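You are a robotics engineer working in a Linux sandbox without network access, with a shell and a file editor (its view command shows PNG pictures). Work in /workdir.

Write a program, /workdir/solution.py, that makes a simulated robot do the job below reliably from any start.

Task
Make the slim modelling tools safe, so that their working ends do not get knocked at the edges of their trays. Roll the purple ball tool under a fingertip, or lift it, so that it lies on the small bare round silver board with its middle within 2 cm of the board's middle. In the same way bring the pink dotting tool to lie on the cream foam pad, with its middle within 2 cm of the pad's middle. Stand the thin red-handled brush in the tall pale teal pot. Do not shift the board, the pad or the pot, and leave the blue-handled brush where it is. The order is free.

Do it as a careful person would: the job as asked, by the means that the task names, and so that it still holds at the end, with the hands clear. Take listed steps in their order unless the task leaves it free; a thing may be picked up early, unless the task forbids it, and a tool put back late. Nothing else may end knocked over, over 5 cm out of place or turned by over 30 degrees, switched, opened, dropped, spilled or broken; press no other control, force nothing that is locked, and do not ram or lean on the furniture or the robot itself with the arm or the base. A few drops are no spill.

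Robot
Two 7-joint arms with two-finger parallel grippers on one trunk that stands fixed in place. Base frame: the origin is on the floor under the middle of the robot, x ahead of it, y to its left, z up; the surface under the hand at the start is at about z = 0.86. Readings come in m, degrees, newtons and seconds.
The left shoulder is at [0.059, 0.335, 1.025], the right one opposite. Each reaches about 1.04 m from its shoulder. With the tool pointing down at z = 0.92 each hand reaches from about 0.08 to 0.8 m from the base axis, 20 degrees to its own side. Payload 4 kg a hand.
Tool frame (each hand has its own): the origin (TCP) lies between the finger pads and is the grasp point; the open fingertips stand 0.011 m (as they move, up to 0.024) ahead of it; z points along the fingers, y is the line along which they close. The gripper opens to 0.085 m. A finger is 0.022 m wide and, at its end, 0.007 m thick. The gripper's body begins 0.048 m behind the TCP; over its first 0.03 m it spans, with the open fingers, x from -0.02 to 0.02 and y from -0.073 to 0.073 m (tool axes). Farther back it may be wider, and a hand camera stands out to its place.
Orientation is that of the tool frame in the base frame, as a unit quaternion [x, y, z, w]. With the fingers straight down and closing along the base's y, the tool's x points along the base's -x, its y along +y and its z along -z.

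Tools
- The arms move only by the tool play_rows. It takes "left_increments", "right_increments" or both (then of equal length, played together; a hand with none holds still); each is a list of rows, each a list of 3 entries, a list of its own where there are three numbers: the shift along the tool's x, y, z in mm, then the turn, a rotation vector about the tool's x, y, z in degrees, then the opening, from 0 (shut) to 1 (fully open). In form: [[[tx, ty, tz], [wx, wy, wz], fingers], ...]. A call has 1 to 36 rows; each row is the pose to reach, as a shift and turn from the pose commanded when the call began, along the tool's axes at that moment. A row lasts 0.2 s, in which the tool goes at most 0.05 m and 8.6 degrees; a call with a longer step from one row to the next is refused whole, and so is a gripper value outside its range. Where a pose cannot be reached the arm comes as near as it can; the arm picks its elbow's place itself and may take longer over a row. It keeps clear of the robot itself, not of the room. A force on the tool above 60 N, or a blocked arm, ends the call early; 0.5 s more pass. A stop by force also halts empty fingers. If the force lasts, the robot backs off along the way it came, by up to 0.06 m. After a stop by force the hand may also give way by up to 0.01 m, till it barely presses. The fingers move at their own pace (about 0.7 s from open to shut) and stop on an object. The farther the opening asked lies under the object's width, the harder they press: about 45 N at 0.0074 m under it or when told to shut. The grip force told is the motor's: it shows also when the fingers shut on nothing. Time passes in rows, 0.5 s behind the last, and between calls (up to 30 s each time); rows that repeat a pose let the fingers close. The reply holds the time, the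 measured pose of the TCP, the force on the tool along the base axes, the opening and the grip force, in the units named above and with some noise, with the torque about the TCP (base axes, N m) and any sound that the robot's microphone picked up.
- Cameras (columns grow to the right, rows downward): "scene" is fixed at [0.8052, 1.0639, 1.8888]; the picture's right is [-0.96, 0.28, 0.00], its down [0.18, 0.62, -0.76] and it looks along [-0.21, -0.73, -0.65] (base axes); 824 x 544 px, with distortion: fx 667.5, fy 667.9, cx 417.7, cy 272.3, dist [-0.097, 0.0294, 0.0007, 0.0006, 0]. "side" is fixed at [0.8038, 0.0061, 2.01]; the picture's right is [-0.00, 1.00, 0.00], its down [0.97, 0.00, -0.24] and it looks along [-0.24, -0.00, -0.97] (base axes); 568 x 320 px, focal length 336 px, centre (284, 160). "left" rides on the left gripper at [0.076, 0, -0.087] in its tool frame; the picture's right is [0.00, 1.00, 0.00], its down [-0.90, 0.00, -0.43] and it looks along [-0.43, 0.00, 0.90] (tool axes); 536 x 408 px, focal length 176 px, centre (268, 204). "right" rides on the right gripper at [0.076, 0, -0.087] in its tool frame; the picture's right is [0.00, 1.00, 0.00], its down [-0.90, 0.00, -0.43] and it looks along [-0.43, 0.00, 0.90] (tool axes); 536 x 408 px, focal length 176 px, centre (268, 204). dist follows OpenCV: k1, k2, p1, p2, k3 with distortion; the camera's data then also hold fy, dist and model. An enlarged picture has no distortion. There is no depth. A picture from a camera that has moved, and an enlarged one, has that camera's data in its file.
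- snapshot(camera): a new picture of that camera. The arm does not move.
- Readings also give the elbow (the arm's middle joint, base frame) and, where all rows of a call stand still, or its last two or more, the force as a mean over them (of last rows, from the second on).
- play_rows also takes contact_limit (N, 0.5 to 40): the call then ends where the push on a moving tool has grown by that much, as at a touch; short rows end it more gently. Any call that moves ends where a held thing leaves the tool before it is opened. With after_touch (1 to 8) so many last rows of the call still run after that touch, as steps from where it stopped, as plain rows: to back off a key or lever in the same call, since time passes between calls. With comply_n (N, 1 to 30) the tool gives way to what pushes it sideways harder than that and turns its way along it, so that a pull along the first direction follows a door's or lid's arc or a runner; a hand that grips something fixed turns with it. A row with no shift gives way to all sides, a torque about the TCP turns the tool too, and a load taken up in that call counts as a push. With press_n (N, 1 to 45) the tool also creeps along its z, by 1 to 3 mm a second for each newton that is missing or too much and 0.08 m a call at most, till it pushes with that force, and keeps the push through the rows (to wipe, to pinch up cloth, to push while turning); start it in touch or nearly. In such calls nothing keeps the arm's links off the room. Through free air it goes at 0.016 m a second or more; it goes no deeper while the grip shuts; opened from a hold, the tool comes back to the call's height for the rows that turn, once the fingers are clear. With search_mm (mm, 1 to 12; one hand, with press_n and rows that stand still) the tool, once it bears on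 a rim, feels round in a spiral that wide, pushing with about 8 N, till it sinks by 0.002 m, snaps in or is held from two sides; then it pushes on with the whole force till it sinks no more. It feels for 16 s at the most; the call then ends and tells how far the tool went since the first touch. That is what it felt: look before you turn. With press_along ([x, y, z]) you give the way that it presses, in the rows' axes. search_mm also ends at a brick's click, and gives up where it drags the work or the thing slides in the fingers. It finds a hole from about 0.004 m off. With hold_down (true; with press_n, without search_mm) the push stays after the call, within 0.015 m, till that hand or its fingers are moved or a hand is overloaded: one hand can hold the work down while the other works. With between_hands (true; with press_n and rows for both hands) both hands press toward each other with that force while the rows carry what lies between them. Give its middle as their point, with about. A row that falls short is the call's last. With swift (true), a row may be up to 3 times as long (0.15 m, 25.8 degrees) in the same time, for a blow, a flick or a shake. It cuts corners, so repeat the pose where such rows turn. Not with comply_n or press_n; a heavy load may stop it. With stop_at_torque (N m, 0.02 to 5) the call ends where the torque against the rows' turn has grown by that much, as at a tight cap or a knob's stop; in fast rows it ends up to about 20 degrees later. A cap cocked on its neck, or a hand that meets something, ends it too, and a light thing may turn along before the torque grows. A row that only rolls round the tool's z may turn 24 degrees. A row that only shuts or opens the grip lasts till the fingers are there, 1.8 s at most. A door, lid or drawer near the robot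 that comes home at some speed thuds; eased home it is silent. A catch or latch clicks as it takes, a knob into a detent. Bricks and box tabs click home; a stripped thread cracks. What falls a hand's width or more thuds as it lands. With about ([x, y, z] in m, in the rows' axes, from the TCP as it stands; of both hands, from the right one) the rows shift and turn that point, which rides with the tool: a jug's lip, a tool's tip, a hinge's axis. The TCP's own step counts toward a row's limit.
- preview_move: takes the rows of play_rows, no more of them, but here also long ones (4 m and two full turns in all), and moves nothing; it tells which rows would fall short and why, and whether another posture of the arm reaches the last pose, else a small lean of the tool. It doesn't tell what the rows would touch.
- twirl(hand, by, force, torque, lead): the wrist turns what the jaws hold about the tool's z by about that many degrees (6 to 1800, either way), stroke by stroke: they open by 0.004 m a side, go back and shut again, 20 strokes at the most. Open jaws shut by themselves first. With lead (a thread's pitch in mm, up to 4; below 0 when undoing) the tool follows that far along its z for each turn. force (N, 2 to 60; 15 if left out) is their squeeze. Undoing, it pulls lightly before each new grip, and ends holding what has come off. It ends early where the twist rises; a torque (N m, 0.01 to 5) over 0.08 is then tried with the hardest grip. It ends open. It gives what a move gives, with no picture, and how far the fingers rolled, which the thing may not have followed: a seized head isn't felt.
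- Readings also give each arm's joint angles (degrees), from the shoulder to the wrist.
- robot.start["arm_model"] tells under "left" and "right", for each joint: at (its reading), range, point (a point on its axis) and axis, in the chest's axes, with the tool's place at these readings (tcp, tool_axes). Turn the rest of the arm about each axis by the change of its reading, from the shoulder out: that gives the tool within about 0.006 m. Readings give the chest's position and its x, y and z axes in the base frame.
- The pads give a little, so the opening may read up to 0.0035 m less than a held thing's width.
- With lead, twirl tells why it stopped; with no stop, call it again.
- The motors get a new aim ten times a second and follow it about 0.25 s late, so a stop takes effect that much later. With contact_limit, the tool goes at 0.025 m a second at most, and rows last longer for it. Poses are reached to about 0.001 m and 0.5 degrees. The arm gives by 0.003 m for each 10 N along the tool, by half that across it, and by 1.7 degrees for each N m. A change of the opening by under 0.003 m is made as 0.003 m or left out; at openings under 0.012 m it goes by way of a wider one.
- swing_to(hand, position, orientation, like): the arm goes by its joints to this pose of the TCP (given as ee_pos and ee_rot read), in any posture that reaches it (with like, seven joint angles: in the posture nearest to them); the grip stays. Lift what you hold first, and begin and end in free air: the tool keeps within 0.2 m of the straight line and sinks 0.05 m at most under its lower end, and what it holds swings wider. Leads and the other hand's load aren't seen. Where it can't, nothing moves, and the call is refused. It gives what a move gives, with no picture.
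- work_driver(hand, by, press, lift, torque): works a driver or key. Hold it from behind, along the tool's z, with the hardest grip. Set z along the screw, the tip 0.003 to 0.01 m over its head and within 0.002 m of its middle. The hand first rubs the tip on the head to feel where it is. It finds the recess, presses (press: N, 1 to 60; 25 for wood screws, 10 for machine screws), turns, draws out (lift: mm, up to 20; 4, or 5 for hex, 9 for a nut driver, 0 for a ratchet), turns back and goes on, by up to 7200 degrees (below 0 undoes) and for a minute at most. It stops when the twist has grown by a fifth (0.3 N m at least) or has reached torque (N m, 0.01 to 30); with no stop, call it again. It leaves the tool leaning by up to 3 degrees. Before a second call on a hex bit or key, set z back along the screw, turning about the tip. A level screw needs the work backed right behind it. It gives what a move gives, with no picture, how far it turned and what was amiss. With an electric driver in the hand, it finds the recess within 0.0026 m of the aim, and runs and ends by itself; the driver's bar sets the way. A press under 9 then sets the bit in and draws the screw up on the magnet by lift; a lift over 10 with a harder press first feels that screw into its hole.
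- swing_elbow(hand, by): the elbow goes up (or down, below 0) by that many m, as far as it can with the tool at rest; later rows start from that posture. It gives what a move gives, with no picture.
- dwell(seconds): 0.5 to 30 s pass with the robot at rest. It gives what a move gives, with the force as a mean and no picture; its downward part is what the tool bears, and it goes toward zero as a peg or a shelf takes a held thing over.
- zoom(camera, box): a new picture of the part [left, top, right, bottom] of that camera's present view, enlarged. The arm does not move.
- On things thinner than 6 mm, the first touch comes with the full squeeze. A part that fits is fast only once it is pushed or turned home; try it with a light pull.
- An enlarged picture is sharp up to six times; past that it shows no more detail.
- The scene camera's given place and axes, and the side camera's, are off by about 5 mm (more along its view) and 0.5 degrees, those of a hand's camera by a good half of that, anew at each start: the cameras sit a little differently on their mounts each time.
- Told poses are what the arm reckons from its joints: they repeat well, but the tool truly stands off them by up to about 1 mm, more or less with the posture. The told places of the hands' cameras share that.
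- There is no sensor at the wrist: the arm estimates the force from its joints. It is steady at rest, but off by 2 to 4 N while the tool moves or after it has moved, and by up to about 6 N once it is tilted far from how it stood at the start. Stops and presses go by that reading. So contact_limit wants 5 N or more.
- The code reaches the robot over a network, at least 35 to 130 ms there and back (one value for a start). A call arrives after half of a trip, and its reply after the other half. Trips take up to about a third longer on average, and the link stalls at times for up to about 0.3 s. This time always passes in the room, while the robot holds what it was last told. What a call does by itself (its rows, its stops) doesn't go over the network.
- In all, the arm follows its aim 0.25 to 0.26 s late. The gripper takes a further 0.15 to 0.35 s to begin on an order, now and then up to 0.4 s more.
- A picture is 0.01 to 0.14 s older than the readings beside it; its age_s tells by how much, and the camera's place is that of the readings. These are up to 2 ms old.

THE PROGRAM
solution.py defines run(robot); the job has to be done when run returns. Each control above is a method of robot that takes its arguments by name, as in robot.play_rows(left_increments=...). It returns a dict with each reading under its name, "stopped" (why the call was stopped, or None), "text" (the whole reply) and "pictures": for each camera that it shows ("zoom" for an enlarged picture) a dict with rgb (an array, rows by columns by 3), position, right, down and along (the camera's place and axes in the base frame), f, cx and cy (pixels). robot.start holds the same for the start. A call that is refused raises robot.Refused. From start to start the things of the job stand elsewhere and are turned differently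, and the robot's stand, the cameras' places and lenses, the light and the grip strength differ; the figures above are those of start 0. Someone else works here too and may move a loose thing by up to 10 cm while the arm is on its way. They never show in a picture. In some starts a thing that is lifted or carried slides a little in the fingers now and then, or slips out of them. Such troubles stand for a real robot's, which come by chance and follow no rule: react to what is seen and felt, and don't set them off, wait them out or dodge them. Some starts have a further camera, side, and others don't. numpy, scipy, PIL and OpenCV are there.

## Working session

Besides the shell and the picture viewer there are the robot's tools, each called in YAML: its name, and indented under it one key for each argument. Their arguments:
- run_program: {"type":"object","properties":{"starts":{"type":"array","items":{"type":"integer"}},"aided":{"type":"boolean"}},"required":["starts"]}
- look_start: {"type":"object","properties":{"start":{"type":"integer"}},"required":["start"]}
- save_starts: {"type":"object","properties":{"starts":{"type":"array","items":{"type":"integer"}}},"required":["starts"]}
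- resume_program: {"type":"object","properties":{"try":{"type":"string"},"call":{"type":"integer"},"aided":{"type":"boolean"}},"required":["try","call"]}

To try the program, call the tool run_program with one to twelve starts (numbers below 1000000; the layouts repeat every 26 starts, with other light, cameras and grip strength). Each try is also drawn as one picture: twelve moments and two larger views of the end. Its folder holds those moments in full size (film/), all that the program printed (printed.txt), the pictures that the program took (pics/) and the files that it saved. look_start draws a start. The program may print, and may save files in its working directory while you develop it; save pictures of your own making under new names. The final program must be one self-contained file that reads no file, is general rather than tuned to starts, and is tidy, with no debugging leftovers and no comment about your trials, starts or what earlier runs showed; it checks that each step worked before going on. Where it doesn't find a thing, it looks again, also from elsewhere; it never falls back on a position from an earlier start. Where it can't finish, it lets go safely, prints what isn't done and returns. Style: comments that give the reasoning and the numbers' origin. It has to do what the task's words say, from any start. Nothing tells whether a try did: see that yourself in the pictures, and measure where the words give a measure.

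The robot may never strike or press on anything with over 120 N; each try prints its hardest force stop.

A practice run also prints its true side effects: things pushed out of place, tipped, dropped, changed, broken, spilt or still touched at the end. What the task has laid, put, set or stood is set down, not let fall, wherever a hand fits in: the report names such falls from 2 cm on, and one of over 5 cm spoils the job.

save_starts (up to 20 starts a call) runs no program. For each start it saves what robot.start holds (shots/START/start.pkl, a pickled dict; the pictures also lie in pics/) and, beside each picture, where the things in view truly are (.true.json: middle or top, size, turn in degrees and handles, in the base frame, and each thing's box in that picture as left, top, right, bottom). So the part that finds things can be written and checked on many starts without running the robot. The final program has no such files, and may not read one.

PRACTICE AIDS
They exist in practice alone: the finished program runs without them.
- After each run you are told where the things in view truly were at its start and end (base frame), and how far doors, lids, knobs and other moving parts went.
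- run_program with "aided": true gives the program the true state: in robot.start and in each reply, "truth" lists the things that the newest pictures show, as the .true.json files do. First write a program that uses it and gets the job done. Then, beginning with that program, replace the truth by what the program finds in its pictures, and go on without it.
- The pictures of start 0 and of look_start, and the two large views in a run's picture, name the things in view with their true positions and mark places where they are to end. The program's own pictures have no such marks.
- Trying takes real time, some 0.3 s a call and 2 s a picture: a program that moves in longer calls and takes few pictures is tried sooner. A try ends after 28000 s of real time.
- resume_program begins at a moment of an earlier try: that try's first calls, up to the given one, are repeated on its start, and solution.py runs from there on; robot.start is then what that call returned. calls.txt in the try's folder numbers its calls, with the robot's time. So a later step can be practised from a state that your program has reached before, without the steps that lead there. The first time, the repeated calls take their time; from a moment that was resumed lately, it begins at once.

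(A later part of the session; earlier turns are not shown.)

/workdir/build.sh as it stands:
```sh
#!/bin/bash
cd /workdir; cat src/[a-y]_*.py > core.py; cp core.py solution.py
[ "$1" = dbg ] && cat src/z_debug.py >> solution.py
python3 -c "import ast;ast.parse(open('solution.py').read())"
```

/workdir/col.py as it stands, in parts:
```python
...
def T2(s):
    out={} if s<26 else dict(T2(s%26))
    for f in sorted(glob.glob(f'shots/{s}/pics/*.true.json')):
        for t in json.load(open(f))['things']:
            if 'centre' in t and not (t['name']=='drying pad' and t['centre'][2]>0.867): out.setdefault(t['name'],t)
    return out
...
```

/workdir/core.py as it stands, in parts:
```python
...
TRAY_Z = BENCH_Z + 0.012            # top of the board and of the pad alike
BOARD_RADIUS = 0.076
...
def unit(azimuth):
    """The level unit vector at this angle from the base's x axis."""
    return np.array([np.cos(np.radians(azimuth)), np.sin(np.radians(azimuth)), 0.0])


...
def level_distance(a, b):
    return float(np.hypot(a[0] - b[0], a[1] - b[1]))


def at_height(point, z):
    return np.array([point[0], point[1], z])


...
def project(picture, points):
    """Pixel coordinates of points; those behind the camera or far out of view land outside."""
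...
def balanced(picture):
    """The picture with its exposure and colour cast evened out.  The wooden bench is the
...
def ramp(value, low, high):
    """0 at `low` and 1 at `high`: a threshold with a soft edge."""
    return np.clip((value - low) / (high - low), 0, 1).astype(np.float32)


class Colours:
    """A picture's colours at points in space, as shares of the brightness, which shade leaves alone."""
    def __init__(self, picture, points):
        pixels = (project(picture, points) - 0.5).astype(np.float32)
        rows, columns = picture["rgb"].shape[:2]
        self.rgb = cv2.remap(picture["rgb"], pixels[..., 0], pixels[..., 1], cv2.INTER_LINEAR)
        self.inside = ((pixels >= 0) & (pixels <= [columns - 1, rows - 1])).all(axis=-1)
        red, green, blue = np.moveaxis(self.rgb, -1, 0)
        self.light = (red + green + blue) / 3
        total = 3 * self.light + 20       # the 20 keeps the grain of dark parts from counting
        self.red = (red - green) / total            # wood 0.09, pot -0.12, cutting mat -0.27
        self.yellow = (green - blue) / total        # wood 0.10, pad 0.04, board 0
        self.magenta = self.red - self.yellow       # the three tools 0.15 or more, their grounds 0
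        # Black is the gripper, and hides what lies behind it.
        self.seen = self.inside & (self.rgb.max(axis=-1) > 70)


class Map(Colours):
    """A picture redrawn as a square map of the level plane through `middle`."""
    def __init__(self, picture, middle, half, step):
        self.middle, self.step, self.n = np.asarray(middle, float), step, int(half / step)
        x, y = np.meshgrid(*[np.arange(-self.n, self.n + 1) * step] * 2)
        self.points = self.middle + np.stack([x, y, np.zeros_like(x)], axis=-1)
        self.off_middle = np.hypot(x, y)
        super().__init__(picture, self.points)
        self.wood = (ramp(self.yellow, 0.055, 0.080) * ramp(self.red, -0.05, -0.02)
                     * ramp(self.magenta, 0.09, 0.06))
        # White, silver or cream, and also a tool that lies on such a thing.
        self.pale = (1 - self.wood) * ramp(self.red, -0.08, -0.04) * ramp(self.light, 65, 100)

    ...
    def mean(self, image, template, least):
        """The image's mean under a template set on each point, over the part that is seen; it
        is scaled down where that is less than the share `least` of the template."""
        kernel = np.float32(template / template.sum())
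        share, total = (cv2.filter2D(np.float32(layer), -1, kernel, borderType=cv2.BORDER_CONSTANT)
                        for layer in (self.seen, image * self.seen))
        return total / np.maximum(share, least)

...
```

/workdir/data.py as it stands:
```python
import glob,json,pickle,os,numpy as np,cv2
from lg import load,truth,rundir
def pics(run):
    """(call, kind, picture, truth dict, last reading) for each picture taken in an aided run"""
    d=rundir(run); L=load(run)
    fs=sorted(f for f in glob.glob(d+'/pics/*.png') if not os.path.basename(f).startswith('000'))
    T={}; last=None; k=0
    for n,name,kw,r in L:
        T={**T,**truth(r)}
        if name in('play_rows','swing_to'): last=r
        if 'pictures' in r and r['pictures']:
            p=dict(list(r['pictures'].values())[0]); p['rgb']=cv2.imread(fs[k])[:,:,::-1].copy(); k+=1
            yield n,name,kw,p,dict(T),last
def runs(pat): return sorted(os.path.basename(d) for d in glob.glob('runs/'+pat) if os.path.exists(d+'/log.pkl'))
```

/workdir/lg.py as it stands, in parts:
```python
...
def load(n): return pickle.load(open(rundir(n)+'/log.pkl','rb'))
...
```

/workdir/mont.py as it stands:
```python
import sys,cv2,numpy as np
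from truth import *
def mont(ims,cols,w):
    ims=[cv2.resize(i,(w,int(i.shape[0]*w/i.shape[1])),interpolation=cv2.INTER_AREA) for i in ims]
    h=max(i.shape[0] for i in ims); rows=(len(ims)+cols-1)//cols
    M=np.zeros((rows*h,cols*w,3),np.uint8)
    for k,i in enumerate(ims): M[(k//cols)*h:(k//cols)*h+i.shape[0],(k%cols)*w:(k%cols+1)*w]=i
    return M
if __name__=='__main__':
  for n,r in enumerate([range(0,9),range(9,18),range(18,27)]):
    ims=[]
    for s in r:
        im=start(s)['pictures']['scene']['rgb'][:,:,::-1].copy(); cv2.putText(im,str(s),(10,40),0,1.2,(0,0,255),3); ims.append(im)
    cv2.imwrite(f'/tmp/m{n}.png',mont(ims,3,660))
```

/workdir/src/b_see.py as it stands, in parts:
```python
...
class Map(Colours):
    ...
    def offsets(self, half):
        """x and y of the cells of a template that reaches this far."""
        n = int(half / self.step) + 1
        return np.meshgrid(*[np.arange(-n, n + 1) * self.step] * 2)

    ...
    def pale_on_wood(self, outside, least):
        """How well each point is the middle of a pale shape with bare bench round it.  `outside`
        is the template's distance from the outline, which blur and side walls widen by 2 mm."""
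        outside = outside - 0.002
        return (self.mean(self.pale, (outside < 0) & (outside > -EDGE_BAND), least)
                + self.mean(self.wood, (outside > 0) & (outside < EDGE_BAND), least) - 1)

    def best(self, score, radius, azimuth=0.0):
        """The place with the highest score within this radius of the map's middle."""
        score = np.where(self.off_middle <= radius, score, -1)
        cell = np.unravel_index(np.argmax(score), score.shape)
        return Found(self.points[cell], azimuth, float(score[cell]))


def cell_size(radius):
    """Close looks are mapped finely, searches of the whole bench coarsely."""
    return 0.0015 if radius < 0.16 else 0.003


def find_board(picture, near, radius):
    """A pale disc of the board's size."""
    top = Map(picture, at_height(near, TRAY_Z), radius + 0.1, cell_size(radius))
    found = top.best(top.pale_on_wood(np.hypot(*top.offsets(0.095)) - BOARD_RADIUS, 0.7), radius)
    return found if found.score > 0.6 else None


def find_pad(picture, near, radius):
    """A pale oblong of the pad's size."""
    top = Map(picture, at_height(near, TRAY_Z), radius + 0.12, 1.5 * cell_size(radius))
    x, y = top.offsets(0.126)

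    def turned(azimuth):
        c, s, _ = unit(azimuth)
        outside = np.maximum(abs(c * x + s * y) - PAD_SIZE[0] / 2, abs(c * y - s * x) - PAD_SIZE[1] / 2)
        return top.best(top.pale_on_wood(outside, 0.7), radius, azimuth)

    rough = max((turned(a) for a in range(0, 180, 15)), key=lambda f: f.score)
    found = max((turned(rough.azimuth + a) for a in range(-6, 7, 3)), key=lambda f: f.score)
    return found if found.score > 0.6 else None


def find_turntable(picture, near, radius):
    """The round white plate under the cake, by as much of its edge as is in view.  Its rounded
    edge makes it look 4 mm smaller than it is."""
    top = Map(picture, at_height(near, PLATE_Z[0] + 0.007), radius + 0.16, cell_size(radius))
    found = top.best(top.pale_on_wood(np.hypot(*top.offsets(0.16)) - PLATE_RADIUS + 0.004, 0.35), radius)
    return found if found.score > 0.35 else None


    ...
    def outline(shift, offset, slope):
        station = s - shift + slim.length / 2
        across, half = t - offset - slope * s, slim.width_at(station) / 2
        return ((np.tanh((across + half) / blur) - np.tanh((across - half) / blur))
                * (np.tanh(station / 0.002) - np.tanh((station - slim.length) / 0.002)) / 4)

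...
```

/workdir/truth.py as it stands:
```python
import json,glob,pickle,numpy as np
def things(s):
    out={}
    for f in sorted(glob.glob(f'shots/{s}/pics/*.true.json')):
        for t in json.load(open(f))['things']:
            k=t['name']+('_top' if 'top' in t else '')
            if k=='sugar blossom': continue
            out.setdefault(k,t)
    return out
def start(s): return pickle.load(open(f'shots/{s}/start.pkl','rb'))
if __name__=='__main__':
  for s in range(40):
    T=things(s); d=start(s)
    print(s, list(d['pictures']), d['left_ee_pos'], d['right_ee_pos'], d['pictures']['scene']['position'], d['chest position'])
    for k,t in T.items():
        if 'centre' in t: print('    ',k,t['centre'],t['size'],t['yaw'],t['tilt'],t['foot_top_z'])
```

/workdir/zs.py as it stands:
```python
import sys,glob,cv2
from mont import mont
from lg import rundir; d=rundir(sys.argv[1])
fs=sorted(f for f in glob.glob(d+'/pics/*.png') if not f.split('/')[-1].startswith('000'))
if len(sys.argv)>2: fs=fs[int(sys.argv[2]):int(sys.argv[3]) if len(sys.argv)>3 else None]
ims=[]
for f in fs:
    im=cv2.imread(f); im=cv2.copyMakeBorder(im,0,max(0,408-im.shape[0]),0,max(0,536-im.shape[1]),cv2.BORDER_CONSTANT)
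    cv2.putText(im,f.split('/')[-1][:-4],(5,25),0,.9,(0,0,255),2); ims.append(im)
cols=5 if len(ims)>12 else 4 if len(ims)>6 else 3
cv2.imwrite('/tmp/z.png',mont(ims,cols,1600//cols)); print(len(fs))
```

```bash
cd /workdir && python3 lg.py 015_start43 0 40 all | cut -c1-260;  python3 zs.py 015_start42 4 19
```

```text
  1 play_ l t1.6 p[0.3661 0.0867 1.1598] w0.0851 F[-0.9, -0.6, -1.1] | ball ((0.559, 0.119, 0.877), -97.0, 0) | board ((0.519, 0.123, 0.866), -97.0, 0) | dot ((0.478, -0.07, 0.877), -90.0, 0) | brush ((0.74, -0.295, 0.865), 1.0, 0) | pot ((0.416, -0.446, 0.908
  2 swing l
  3 swing r
  4 previ l
  5 play_ l t20.1 p[0.5087 0.1414 1.1092] w0.0851 F[-0.1, 0.7, -0.3]
  6 zoom l
  7 play_ l t22.9 p[0.5086 0.1415 1.1093] w0.0283 F[-0.2, 0.8, -0.3]
  8 play_ l t26.7 p[0.5636 0.1175 1.1099] w0.0283 F[-0.9, -1.2, 0.4]
  9 play_ l t28.8 p[0.5632 0.1175 0.9435] w0.0283 F[0.7, -0.8, 1.0]
 10 zoom l
 11 play_ l t30.2 p[0.5588 0.1151 0.9435] w0.0283 F[0.3, -0.4, 0.0]
 12 play_ l t34.3 p[0.5572 0.1152 0.8987] w0.0283 F[-0.7, 0.0, 0.4] feel
 13 play_ l t36.3 p[0.5573 0.1152 0.8987] w0.0097 F[-0.6, 0.0, 0.4] | ball ((0.558, 0.119, 0.877), -97.0, 1)
 14 play_ l t37.6 p[0.5569 0.1151 0.9333] w0.0097 F[-0.1, -0.7, 0.2] | ball ((0.557, 0.119, 0.911), -97.0, 1)
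 15 play_ l t43.4 p[0.5721 0.041  0.9314] w0.0097 F[-0.7, 0.0, -0.5] | ball ((0.569, 0.039, 0.909), 30.0, 1)
 16 play_ l t46.5 p[0.5727 0.0413 0.8995] w0.0097 F[-0.6, 0.0, 1.7] feel | ball ((0.569, 0.039, 0.878), 30.0, 1) | dot ((0.479, -0.07, 0.876), -90.0, 9)
 17 play_ l t48.1 p[0.5725 0.0413 0.8991] w0.0205 F[-2.1, 0.4, 0.7] | ball ((0.568, 0.04, 0.871), 29.0, 15) | dot ((0.479, -0.07, 0.877), -90.0, 9)
 18 play_ l t49.4 p[0.5725 0.0414 0.9442] w0.0205 F[0.3, -0.8, 0.1]
 19 play_ l t53.3 p[0.5284 0.0661 1.1596] w0.0205 F[-0.8, -0.2, 0.1]
 20 swing l
 21 previ r
 22 play_ r t61.5 p[ 0.4314 -0.0928  1.1084] w0.0851 F[-0.3, 1.1, 0.0]
 23 zoom r
 24 play_ r t65.6 p[ 0.4314 -0.0929  1.1085] w0.0281 F[0.3, 0.2, 0.6]
 25 play_ r t68.8 p[ 0.4762 -0.0714  1.1103] w0.0281 F[-0.1, 1.1, 1.3]
 26 play_ r t70.9 p[ 0.4766 -0.0721  0.9434] w0.0281 F[0.1, 1.1, 1.6] | blue ((0.735, -0.335, 0.865), -2.0, 0)
 27 zoom r
 28 play_ r t72.2 p[ 0.4787 -0.0724  0.9438] w0.0281 F[-0.6, 1.3, 1.4]
 29 play_ r t76.4 p[ 0.4787 -0.0738  0.8989] w0.0281 F[1.2, 0.9, 1.7] feel
 30 play_ r t78.2 p[ 0.4787 -0.0738  0.8989] w0.0097 F[1.2, 0.9, 1.7] | dot ((0.479, -0.07, 0.877), -91.0, 8) | pad ((0.501, -0.07, 0.866), -90.0, 0)
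 31 play_ r t79.5 p[ 0.4784 -0.0734  0.9337] w0.0097 F[1.0, 0.7, 0.9] | dot ((0.479, -0.07, 0.911), -91.0, 8)
 32 play_ r t80.8 p[ 0.5585 -0.0719  0.9307] w0.0 F[0.1, 1.3, 2.3] STOP stopped in row 4 (right hand): the held thing left the tool; the commanded pose is now the measured one | dot ((0.584, -0.077, 0.865), -100.0, 12)
15
```

View /tmp/z.png

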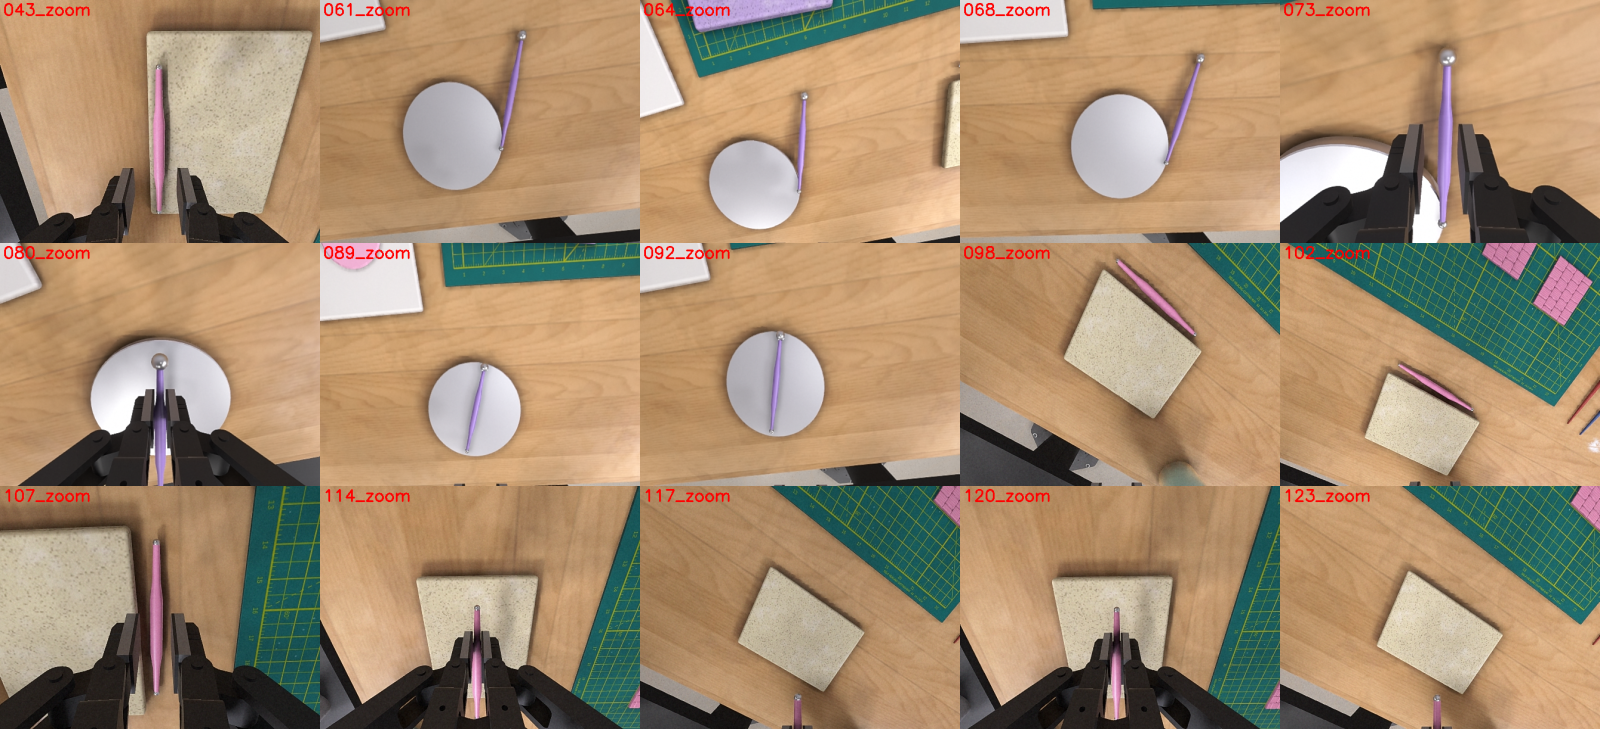

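```bash
cd /workdir && cat > t_padcol.py <<'E'
import sys,core as c,numpy as np,cv2,pickle
from data import *
from col import T2
from truth import start
from multiprocessing import Pool
cv2.setNumThreads(1)
def feat(p,T,tag):
    out=[]
    p=c.balanced(p)
    for k in('pad','board'):
        if k not in T: continue
        m=c.at_height(T[k]['centre'],c.TRAY_Z); u=c.project(p,m)
        if not((u>40).all() and (u<np.array(p['rgb'].shape[1::-1])-40).all()): continue
        top=c.Map(p,m,.13,.002); d=top.points-m; a=T[k]['yaw']
        o=np.maximum(abs(d@c.unit(a))-.085,abs(d@c.unit(a+90))-.06) if k=='pad' else top.off_middle-.076
        i=(o<-.008)&top.seen&(top.magenta<.06); w=(o>.012)&(o<.03)&top.seen
        if i.sum()<300 or w.sum()<300: continue
        out.append((tag,k,np.stack([top.red[i],top.yellow[i],top.light[i]],1)[::7],np.stack([top.red[w],top.yellow[w],top.light[w]],1)[::7]))
    return out
def one(j):
    if isinstance(j,int):
        T=T2(j); T={'pad':T['drying pad'],'board':T['small cake board']}
        return sum((feat(p,T,(j,cam)) for cam,p in start(j)['pictures'].items()),[])
    return sum((feat(p,T,(j,n)) for n,name,kw,p,T,last in pics(j)),[])
if __name__=='__main__':
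    R=sum(Pool(2).map(one,list(range(80))+runs('01[02345]*')+runs('00[789]*'),1),[]); pickle.dump(R,open('/tmp/PC.pkl','wb')); print(len(R))
E
time python3 t_padcol.py && python3 - <<'E'
import pickle,numpy as np,cv2
R=pickle.load(open('/tmp/PC.pkl','rb'))
im=np.full((700,1500,3),255,np.uint8)
for x0,sel in((0,lambda t:not isinstance(t[0],int)),(750,lambda t:isinstance(t[0],int))):
    f=lambda r,y:(int(x0+(r+.06)*3300),int(650-(y+.05)*3300))
    for v in np.arange(-.06,.161,.02):
        cv2.line(im,f(v,-.05),f(v,.15),(220,)*3); cv2.line(im,f(-.06,v),f(.16,v),(220,)*3); cv2.putText(im,f'{v:.2f}',f(v,-.058),0,.4,0); cv2.putText(im,f'{v:.2f}',f(-.06,v),0,.4,0)
    for tag,k,i,w in R:
        if not sel(tag): continue
        cv2.circle(im,f(*np.median(i,0)[:2]),2,(0,160,0) if k=='pad' else (255,0,0),-1)
        cv2.circle(im,f(*np.median(w,0)[:2]),2,(0,0,255),-1)
        b=w[w[:,2]>np.percentile(w[:,2],85)]; cv2.circle(im,f(*np.median(b,0)[:2]),1,(200,0,200),-1)
cv2.imwrite('/tmp/z.png',im)
E
```

```text
1774
real	0m29.277s
user	0m46.714s
sys	0m7.134s
```

View /tmp/z.png

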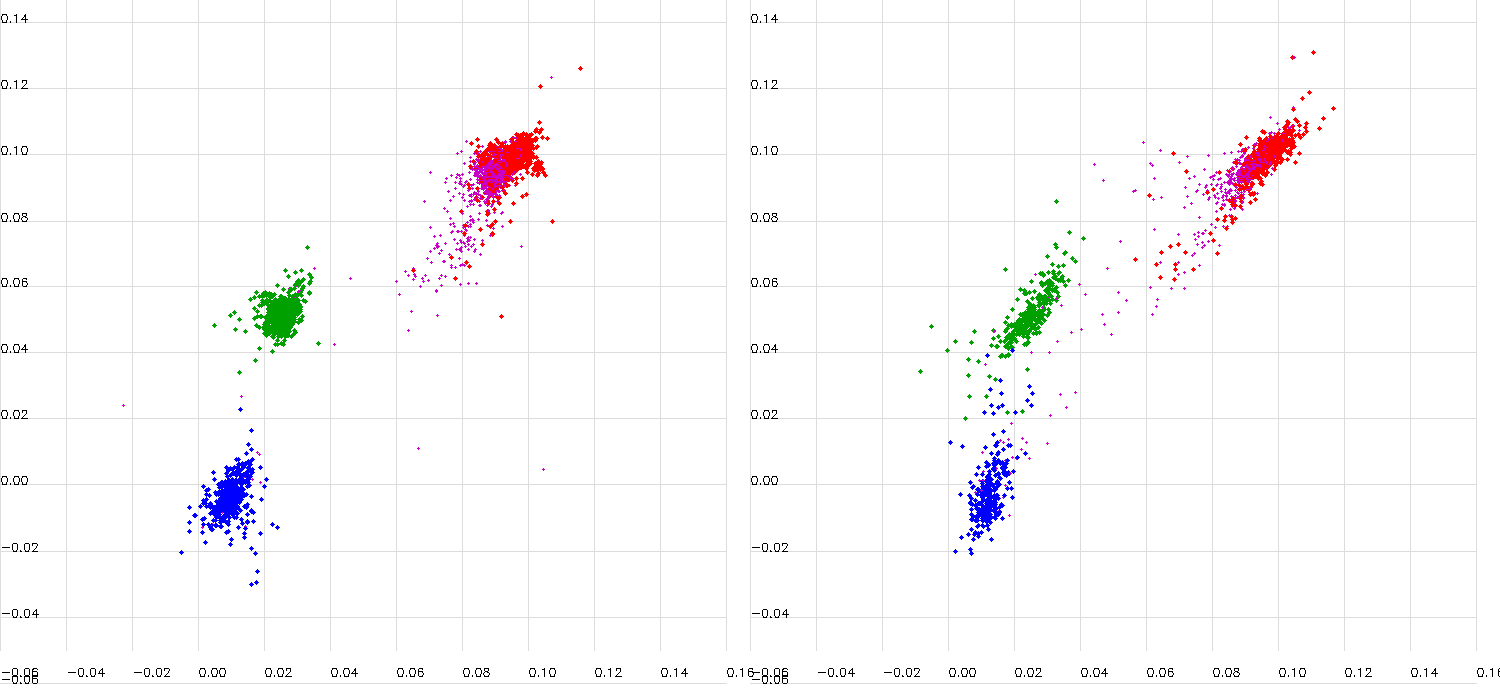

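```bash
cd /workdir && ./build.sh dbg && cp core.py core_old.py && python3 - <<'E'
def rep(p, a, b):
    s=open(p).read(); assert s.count(a)==1,(p,a,s.count(a)); open(p,'w').write(s.replace(a,b))
rep('src/b_see.py','''        self.wood = (ramp(self.yellow, 0.055, 0.080) * ramp(self.red, -0.05, -0.02)
                     * ramp(self.magenta, 0.09, 0.06))''','''        # Red and yellow add up to 0.19 on wood, 0.13 where it glares, and at most 0.10 on the pad.
        self.wood = (ramp(self.red + self.yellow, 0.10, 0.135) * ramp(self.red, 0, 0.03)
                     * ramp(self.magenta, 0.09, 0.06))''')
rep('src/b_see.py','''# wood 0.09, pot -0.12, cutting mat -0.27''','''# wood 0.09, pad 0.03, pot -0.12, mat -0.27''')
rep('src/b_see.py','''# wood 0.10, pad 0.04, board 0''','''# wood 0.10, pad 0.05, board 0''')
E
./build.sh dbg; cat > t_cmp.py <<'E'
import sys,core as c,core_old as o,numpy as np,cv2,pickle
from data import *
from col import T2
from truth import start
from multiprocessing import Pool
cv2.setNumThreads(1)
def feat(p,T,tag,kind):
    out=[]; p=c.balanced(p)
    for k,fn,z in(('pad','find_pad',c.TRAY_Z),('board','find_board',c.TRAY_Z),('tt','find_turntable',.923)):
        if k not in T: continue
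        m=c.at_height(T[k]['centre'],z); u=c.project(p,m)
        if not((u>60).all() and (u<np.array(p['rgb'].shape[1::-1])-60).all()): continue
        r=[getattr(M,fn)(p,m+[.004,.003,0],.05) for M in(o,c)]
        out.append((tag,kind,k,[(0,np.nan) if f is None else (f.score,1000*c.level_distance(f.middle,m)) for f in r]))
    return out
def one(j):
    T0=T2(j if isinstance(j,int) else int(j.split('start')[1])%26); tt={'centre':np.array(T0['drying pad']['centre'])+[.255,-.465,0]}
    if isinstance(j,int):
        T={'pad':T0['drying pad'],'board':T0['small cake board'],'tt':tt}
        return sum((feat(p,T,(j,cam),'start'+cam) for cam,p in start(j)['pictures'].items()),[])
    return sum((feat(p,{**T,'tt':tt},(j,n),name[:4]+('low' if p['position'][2]<1.1 else '')) for n,name,kw,p,T,last in pics(j)),[])
if __name__=='__main__':
    R=sum(Pool(2).map(one,list(range(80))+runs('01[02345]*'),1),[]); pickle.dump(R,open('/tmp/CMP.pkl','wb'))
    for k in('pad','board','tt'):
        for kind in sorted({r[1] for r in R}):
            X=np.array([r[3] for r in R if r[2]==k and r[1]==kind])
            if len(X):
                print(k,kind,len(X),*[f"| none {int((X[:,i,0]==0).sum())} score {np.percentile(X[:,i,0],[2,10,50]).round(2)} err {np.nanpercentile(X[:,i,1],[50,95,100]).round(1)}" for i in(0,1)])
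E
time timeout 560 python3 t_cmp.py 2>&1 | grep -v Warn
```

```text
real	9m20.017s
user	0m0.754s
sys	0m0.093s
```

```bash
cd /workdir && pkill -f t_cmp.py; ps aux --sort=-%cpu | head -5; python3 - <<'E'
import time,core as c,numpy as np,cv2
from truth import start
from col import T2
p=c.balanced(start(3)['pictures']['side']); m=np.array(T2(3)['drying pad']['centre'])
for fn in (c.find_pad,c.find_board,c.find_turntable):
    t=time.time(); fn(p,m,.05); print(fn.__name__,time.time()-t)
E
```

```text
USER       PID %CPU %MEM    VSZ   RSS TTY      STAT START   TIME COMMAND
root      3711  0.4  0.0      0     0 ?        I    10:58   0:22 [kdamond.0]
root         1  0.3  0.2  62828 11860 ?        S<Ll 08:48   0:42 /process_api --firecracker-init --addr 0.0.0.0:2024 --max-ws-buffer-size 32768 --block-local-connections --log-vsock-port 5002 --control-vsock-port 5001 --listen-vsock-port 2024 --tcp-readiness-only --auth-required
root      5093  0.1  0.0      0     0 ?        I    12:23   0:00 [kworker/0:2-virtio_vsock]
find_pad 0.7727212905883789
find_board 0.06739664077758789
find_turntable 0.1224522590637207
```

```bash
cd /workdir && sed -i "s/        if k not in T: continue\n        m=c/X/; s/    out=\[\]; p=c.balanced(p)$/    out=[]; p=c.balanced(p); import zlib; skip=zlib.crc32(str(tag).encode())%4 and tag[0]!='015_start42'/; s/        if k not in T: continue/        if k not in T or (skip and (k=='pad' or kind.startswith('start'))): continue/" t_cmp.py && time OMP_NUM_THREADS=1 OPENBLAS_NUM_THREADS=1 timeout 570 python3 t_cmp.py 2>&1 | grep -v Warn
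```

```text
  return _nanquantile_unchecked(
pad snap 48 | none 1 score [0.6  0.65 0.77] err [ 6.  12.2 19.6] | none 0 score [0.71 0.74 0.82] err [ 6.3 12.4 17.5]
pad startleft 18 | none 0 score [0.76 0.78 0.84] err [4.1 6.7 9. ] | none 0 score [0.77 0.79 0.84] err [ 4.4  8.6 11. ]
pad startright 16 | none 0 score [0.66 0.71 0.79] err [ 6.3 11.6 13.7] | none 0 score [0.69 0.74 0.81] err [ 6.4 12.4 14.7]
pad startscene 22 | none 9 score [0.   0.   0.65] err [10.4 19.2 21.8] | none 2 score [0.   0.69 0.8 ] err [ 8.8 22.1 26.7]
pad startside 21 | none 1 score [0.26 0.64 0.8 ] err [ 4.1  9.5 11. ] | none 1 score [0.28 0.73 0.82] err [4.3 7.9 9.6]
pad zoom 57 | none 0 score [0.65 0.7  0.78] err [3.8 6.7 8.5] | none 0 score [0.66 0.74 0.82] err [5.  7.5 7.8]
pad zoomlow 28 | none 17 score [0. 0. 0.] err [2.3 6.  6.3] | none 7 score [0.   0.   0.66] err [ 4.3  7.8 12.6]
board snap 32 | none 18 score [0. 0. 0.] err [ 5.1 13.2 16. ] | none 11 score [0.   0.   0.66] err [ 5.7 14.4 17. ]
board startleft 19 | none 1 score [0.26 0.72 0.92] err [3.7 5.7 5.8] | none 1 score [0.26 0.77 0.9 ] err [3.6 5.9 6.7]
board startright 9 | none 0 score [0.76 0.8  0.84] err [ 5.2 14.3 15. ] | none 0 score [0.83 0.84 0.87] err [ 5.2 15.2 16.5]
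board startscene 22 | none 0 score [0.76 0.8  0.91] err [ 8.5 21.  25.5] | none 0 score [0.87 0.87 0.91] err [ 8.3 21.  25.5]
board startside 20 | none 0 score [0.8  0.86 0.91] err [3.9 7.7 8.8] | none 0 score [0.81 0.88 0.93] err [4.1 8.3 8.8]
board zoom 209 | none 0 score [0.82 0.85 0.9 ] err [2.  6.  8.1] | none 0 score [0.79 0.83 0.88] err [2.5 5.8 9.5]
board zoomlow 107 | none 27 score [0.   0.   0.77] err [2.5 5.2 9.3] | none 25 score [0.   0.   0.79] err [3.  5.8 9.3]
tt snap 64 | none 14 score [0.   0.   0.51] err [ 5.1  8.7 10. ] | none 11 score [0.   0.   0.55] err [4.6 7.8 8.3]
tt startleft 1 | none 1 score [0. 0. 0.] err [nan nan nan] | none 1 score [0. 0. 0.] err [nan nan nan]
tt startright 16 | none 2 score [0.   0.19 0.52] err [ 9.2 14.4 15.3] | none 2 score [0.   0.21 0.55] err [ 7.7 11.4 11.9]
tt startscene 15 | none 5 score [0.   0.   0.36] err [14.9 22.7 24.1] | none 1 score [0.1  0.36 0.42] err [12.4 19.2 22.6]
tt startside 6 | none 0 score [0.59 0.59 0.61] err [7.3 8.4 8.5] | none 0 score [0.63 0.65 0.68] err [6.  7.  7.2]
tt zoom 3 | none 0 score [0.75 0.75 0.77] err [7.1 7.1 7.1] | none 0 score [0.76 0.76 0.77] err [7.1 7.1 7.1]
real	3m39.348s
user	7m10.108s
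sys	0m0.805s
```

```bash
cd /workdir && cat > t_tray.py <<'E'
import sys,core as c,numpy as np,cv2,pickle,re
from data import *
from mont import mont
from multiprocessing import Pool
cv2.setNumThreads(1)
def one(run):
    out=[]
    calls={}
    for l in open('runs/'+run+'/notes.txt'):
        m=re.match(r'\s*(\d+) sight (pad|board) (.*)',l)
        if m: calls[int(m[1])]=(m[2],m[3])
    for n,name,kw,p,T,last in pics(run):
        if n not in calls or calls[n][0] not in T: continue
        k=calls[n][0]; p=c.balanced(p); m=c.at_height(T[k]['centre'],c.TRAY_Z)
        f=(c.find_pad if k=='pad' else c.find_board)(p,m+[.002,.001,0],.02)
        top=c.Map(p,m,.13,.0015)
        im=np.hstack([np.clip(top.rgb,0,255)[:,:,::-1],255*np.stack([top.pale*top.seen,top.pale*top.seen,np.maximum(top.wood,top.pale)*top.seen],-1)+(~top.seen)[...,None]*np.array([120,0,0])]).astype(np.uint8)
        out.append((run,n,k,p['position'][2]<1.1,0 if f is None else f.score,np.nan if f is None else 1000*c.level_distance(f.middle,m),im))
    return out
if __name__=='__main__':
    R=sum(Pool(2).map(one,runs(sys.argv[1]),1),[])
    for k in('pad','board'):
        for low in(False,True):
            X=np.array([r[4:6] for r in R if r[2]==k and r[3]==low]); print(k,low,len(X),np.percentile(X[:,0],[0,2,10,50]).round(2),np.nanpercentile(X[:,1],[50,95,100]).round(1))
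    ims=[]
    for k,N in(('pad',12),('board',8)):
      for r in sorted((r for r in R if r[2]==k),key=lambda r:r[4])[:N]:
        im=r[6].copy(); cv2.putText(im,f'{r[0]} {r[1]} {r[4]:.2f}',(2,14),0,.5,(0,255,0),1); ims.append(im)
    cv2.imwrite('/tmp/z.png',mont(ims,4,400))
E
time OMP_NUM_THREADS=1 timeout 570 python3 t_tray.py '01[0235]*'
```

```text
pad False 125 [0.   0.72 0.74 0.81] [4.3 7.7 8.4]
pad True 44 [0.   0.   0.   0.76] [ 4.1  7.7 10.1]
board False 116 [0.79 0.79 0.82 0.88] [2.7 5.1 8.5]
board True 35 [0.67 0.68 0.71 0.82] [2.2 5.2 8.9]
real	1m9.080s
user	2m14.642s
sys	0m0.731s
```

View /tmp/z.png

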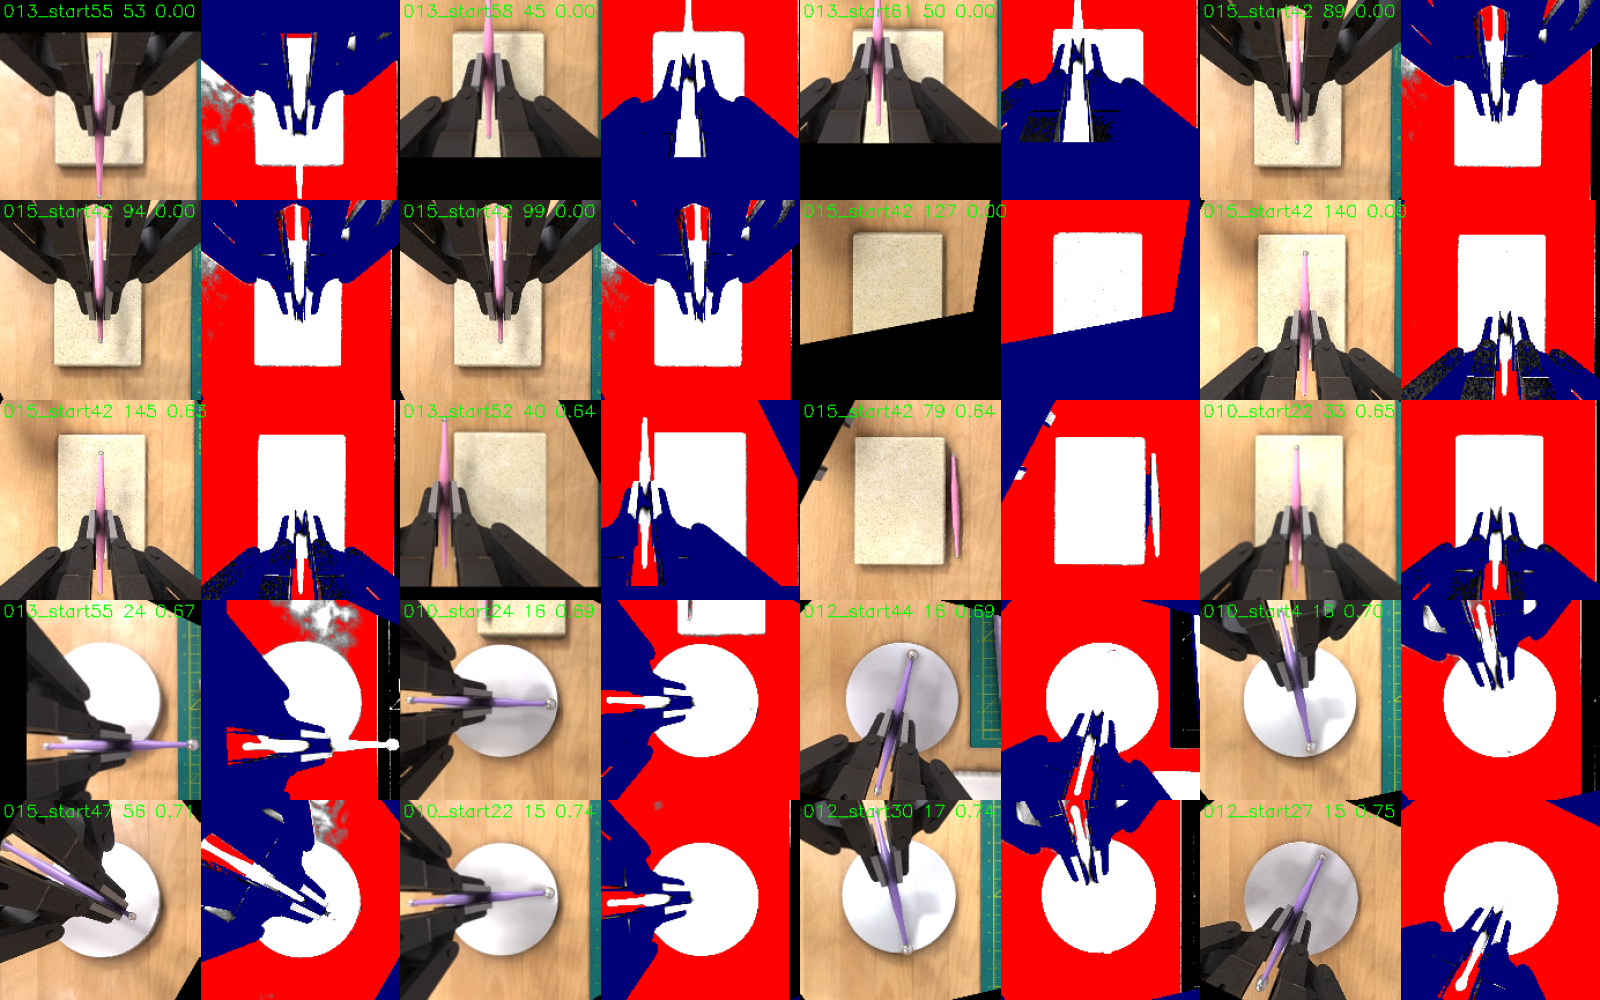

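```bash
cd /workdir && python3 - <<'E'
from col import T2
for s in (0,1,2,16,22): print({k:T2(s)[k].get('size') for k in('drying pad','small cake board')})
import core as c,numpy as np,re
from data import *
W={'pad':[],'board':[]}
for run in runs('01[02]*'):
    calls={}
    for l in open('runs/'+run+'/notes.txt'):
        m=re.match(r'\s*(\d+) sight (pad|board) (.*)',l)
        if m: calls[int(m[1])]=m[2]
    for n,name,kw,p,T,last in pics(run):
        if n not in calls or calls[n] not in T or p['position'][2]<1.1: continue
        k=calls[n]; p=c.balanced(p); m=c.at_height(T[k]['centre'],c.TRAY_Z); top=c.Map(p,m,.1,.0005); P=top.pale*top.seen; N=top.n
        if k=='pad': W[k].append((np.median(P[N-60:N+60].sum(1))*.5,np.median(P[:,N-60:N+60].sum(0))*.5))
        else: W[k].append((2*np.sqrt((P*(top.off_middle<.088)).sum()*.25/np.pi),0))
for k,v in W.items(): print(k,len(v),np.percentile(v,[5,50,95],axis=0).round(1).T)
E
```

```text
{'drying pad': [0.17, 0.12, 0.012], 'small cake board': [0.152, 0.152, 0.012]}
{'drying pad': [0.17, 0.12, 0.012], 'small cake board': [0.152, 0.152, 0.012]}
{'drying pad': [0.17, 0.12, 0.012], 'small cake board': [0.152, 0.152, 0.012]}
{'drying pad': [0.17, 0.12, 0.012], 'small cake board': [0.152, 0.152, 0.012]}
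{'drying pad': [0.17, 0.12, 0.012], 'small cake board': [0.152, 0.152, 0.012]}
pad 74 [[114.7 117.2 119.8]
 [165.7 168.  171.7]]
board 72 [[150.3 152.3 155. ]
 [  0.    0.    0. ]]
```

```bash
cd /workdir && python3 - <<'E'
def rep(p, a, b):
    s=open(p).read(); assert s.count(a)==1,(p,a,s.count(a)); open(p,'w').write(s.replace(a,b))
p='src/b_see.py'
rep(p,'''        is the template's distance from the outline, which blur and side walls widen by 2 mm."""
        outside = outside - 0.002
''','''        is the template's distance from the outline."""
''')
rep(p,'''def find_board(picture, near, radius):
    """A pale disc of the board's size."""
    top = Map(picture, at_height(near, TRAY_Z), radius + 0.1, cell_size(radius))
    found = top.best(top.pale_on_wood(np.hypot(*top.offsets(0.095)) - BOARD_RADIUS, 0.7), radius)
''','''def least_in_view(radius):
    """A tray sought near a known place may be half hidden, as it is by the hand over it."""
    return 0.5 if radius < 0.06 else 0.7


def find_board(picture, near, radius):
    """A pale disc of the board's size."""
    top = Map(picture, at_height(near, TRAY_Z), radius + 0.1, cell_size(radius))
    outside = np.hypot(*top.offsets(0.095)) - BOARD_RADIUS
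    found = top.best(top.pale_on_wood(outside, least_in_view(radius)), radius)
''')
rep(p,'''    """A pale oblong of the pad's size."""
    top = Map(picture, at_height(near, TRAY_Z), radius + 0.12, 1.5 * cell_size(radius))''','''    """A pale oblong of the pad's size, less 1 mm all round for its shaded edges."""
    top = Map(picture, at_height(near, TRAY_Z), radius + 0.12, 1.5 * cell_size(radius))''')
rep(p,'''        return top.best(top.pale_on_wood(outside, 0.7), radius, azimuth)''','''        return top.best(top.pale_on_wood(outside + 0.001, least_in_view(radius)), radius, azimuth)''')
rep(p,"makes it look 4 mm smaller","makes it look 2 mm smaller"); rep(p,"PLATE_RADIUS + 0.004","PLATE_RADIUS + 0.002")
E
./build.sh dbg; sed -i 's/m+\[.002,.001,0\],.02)/m+[.002,.001,0],.05 if p["position"][2]<1.1 else .08)/' t_tray.py; time OMP_NUM_THREADS=1 timeout 570 python3 t_tray.py '01[0235]*'
```

```text
pad False 125 [0.7  0.87 0.89 0.94] [2.8 6.5 7.2]
pad True 44 [0.64 0.67 0.77 0.85] [ 3.4  6.  11.1]
board False 116 [0.83 0.9  0.92 0.96] [2.5 5.3 7.1]
board True 35 [0.71 0.77 0.81 0.9 ] [2.1 5.3 7. ]
real	1m25.859s
user	2m46.592s
sys	0m0.627s
```

View /tmp/z.png

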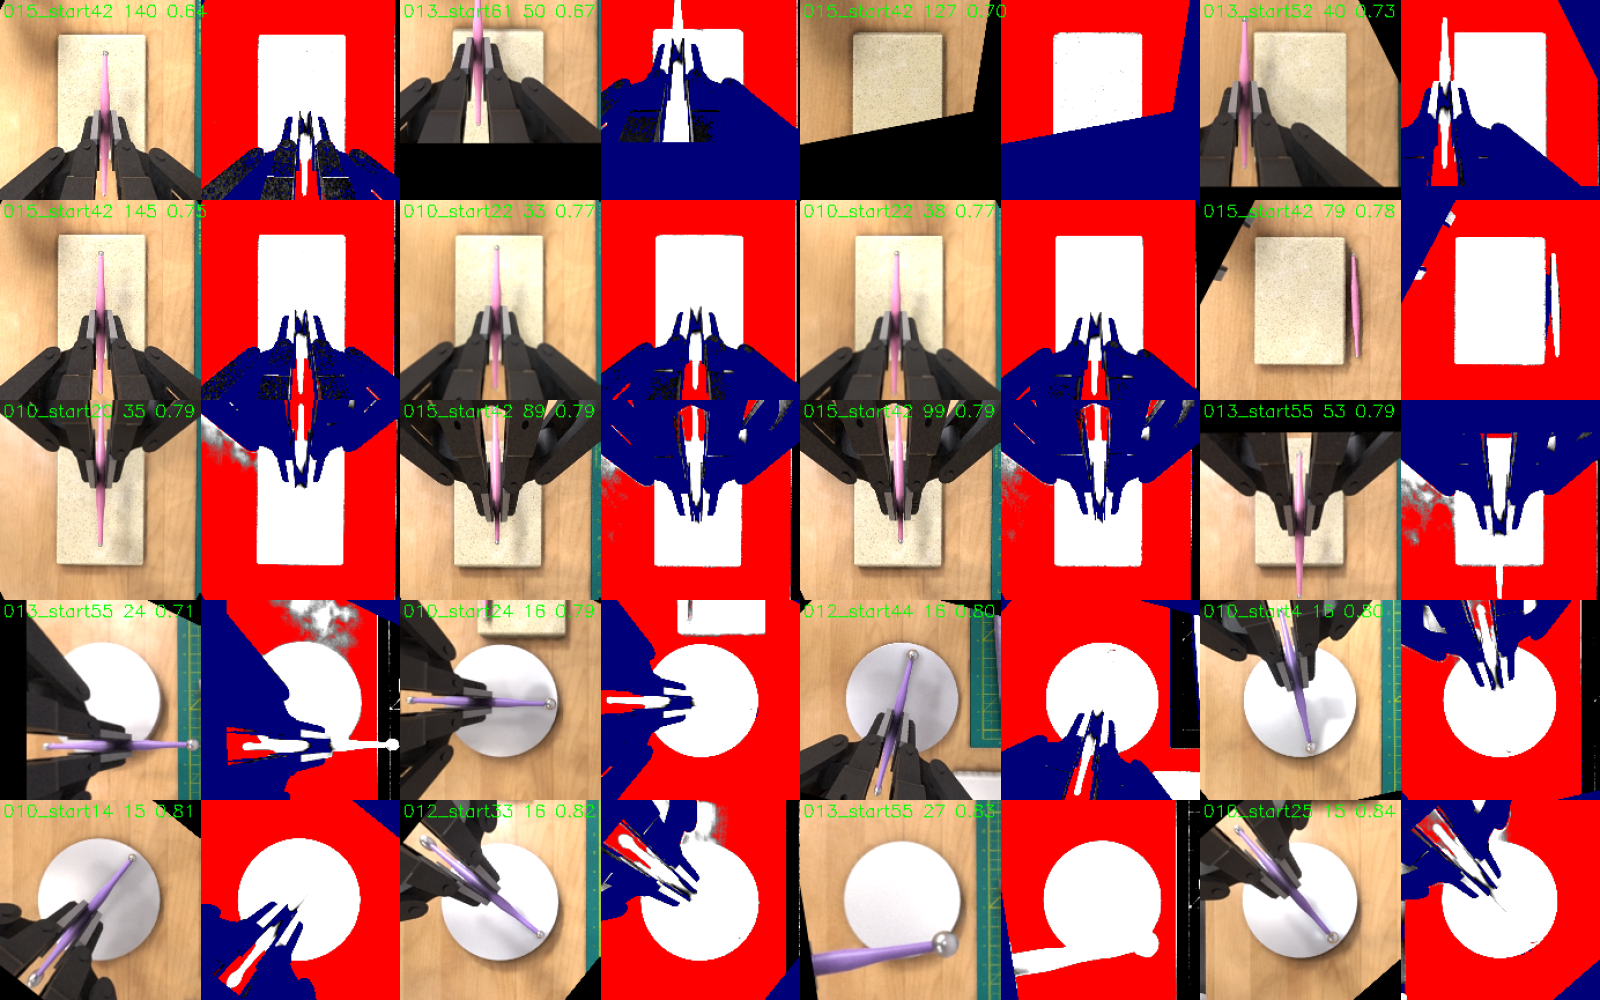

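```bash
cd /workdir && python3 - <<'E'
import core as c,numpy as np,re,cv2
from data import *
from truth import start
G=[]
def grip(p,pos,rot,w,tag):
    R=c.Rotation.from_quat(rot)
    pts=np.array([(0.015,s*(w/2+y),z) for s in(-1,1) for y in np.arange(.012,.024,.001) for z in np.arange(-.04,-.02,.001)])
    col=c.Colours(c.balanced(p),(np.array(pos)+R.apply(pts))[None])
    if col.inside.mean()<.5: return
    v=col.rgb[col.inside]; mx=v.max(1); mn=v.min(1)
    G.append((tag,np.median(mx),np.median(mx-mn),np.median(2.5*mx-1.5*mn),np.percentile(2.5*mx-1.5*mn,75)))
for run in runs('01*')+runs('00[789]*'):
    for n,name,kw,p,T,last in pics(run):
        s=kw['camera']
        if s in('left','right') and last and last[s+'_width']<.03: grip(p,last[s+'_ee_pos'],last[s+'_ee_rot'],last[s+'_width'],(run,n))
A=np.array([g[1:] for g in G]); print(len(A)); print(np.percentile(A,[5,50,90,95,99,100],axis=0).round(0).T)
print(sorted(G,key=lambda g:-g[1])[:8])
E
```

```text
685
[[ 36.  48.  68. 199. 216. 241.]
 [  4.   7.  12.  26.  86. 101.]
 [ 44.  60.  82. 218. 344. 383.]
 [ 59.  84. 350. 370. 405. 491.]]
[(('012_start30', 11), np.float32(241.43594), np.float32(71.52992), np.float32(359.11572), np.float32(407.67075)), (('014_start65', 10), np.float32(234.63013), np.float32(86.07481), np.float32(382.66132), np.float32(396.0388)), (('008_start2', 8), np.float32(223.1632), np.float32(101.42102), np.float32(376.57806), np.float32(386.13776)), (('012_start29', 10), np.float32(221.4592), np.float32(95.61273), np.float32(365.93365), np.float32(383.98114)), (('008_start8', 9), np.float32(218.69254), np.float32(63.77044), np.float32(328.85632), np.float32(399.97717)), (('008_start8', 90), np.float32(217.18668), np.float32(95.77051), np.float32(362.4178), np.float32(395.27005)), (('012_start28',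 58), np.float32(216.68234), np.float32(91.34049), np.float32(365.82397), np.float32(403.18127)), (('008_start8', 29), np.float32(215.89923), np.float32(48.746635), np.float32(295.41644), np.float32(356.35876))]
```

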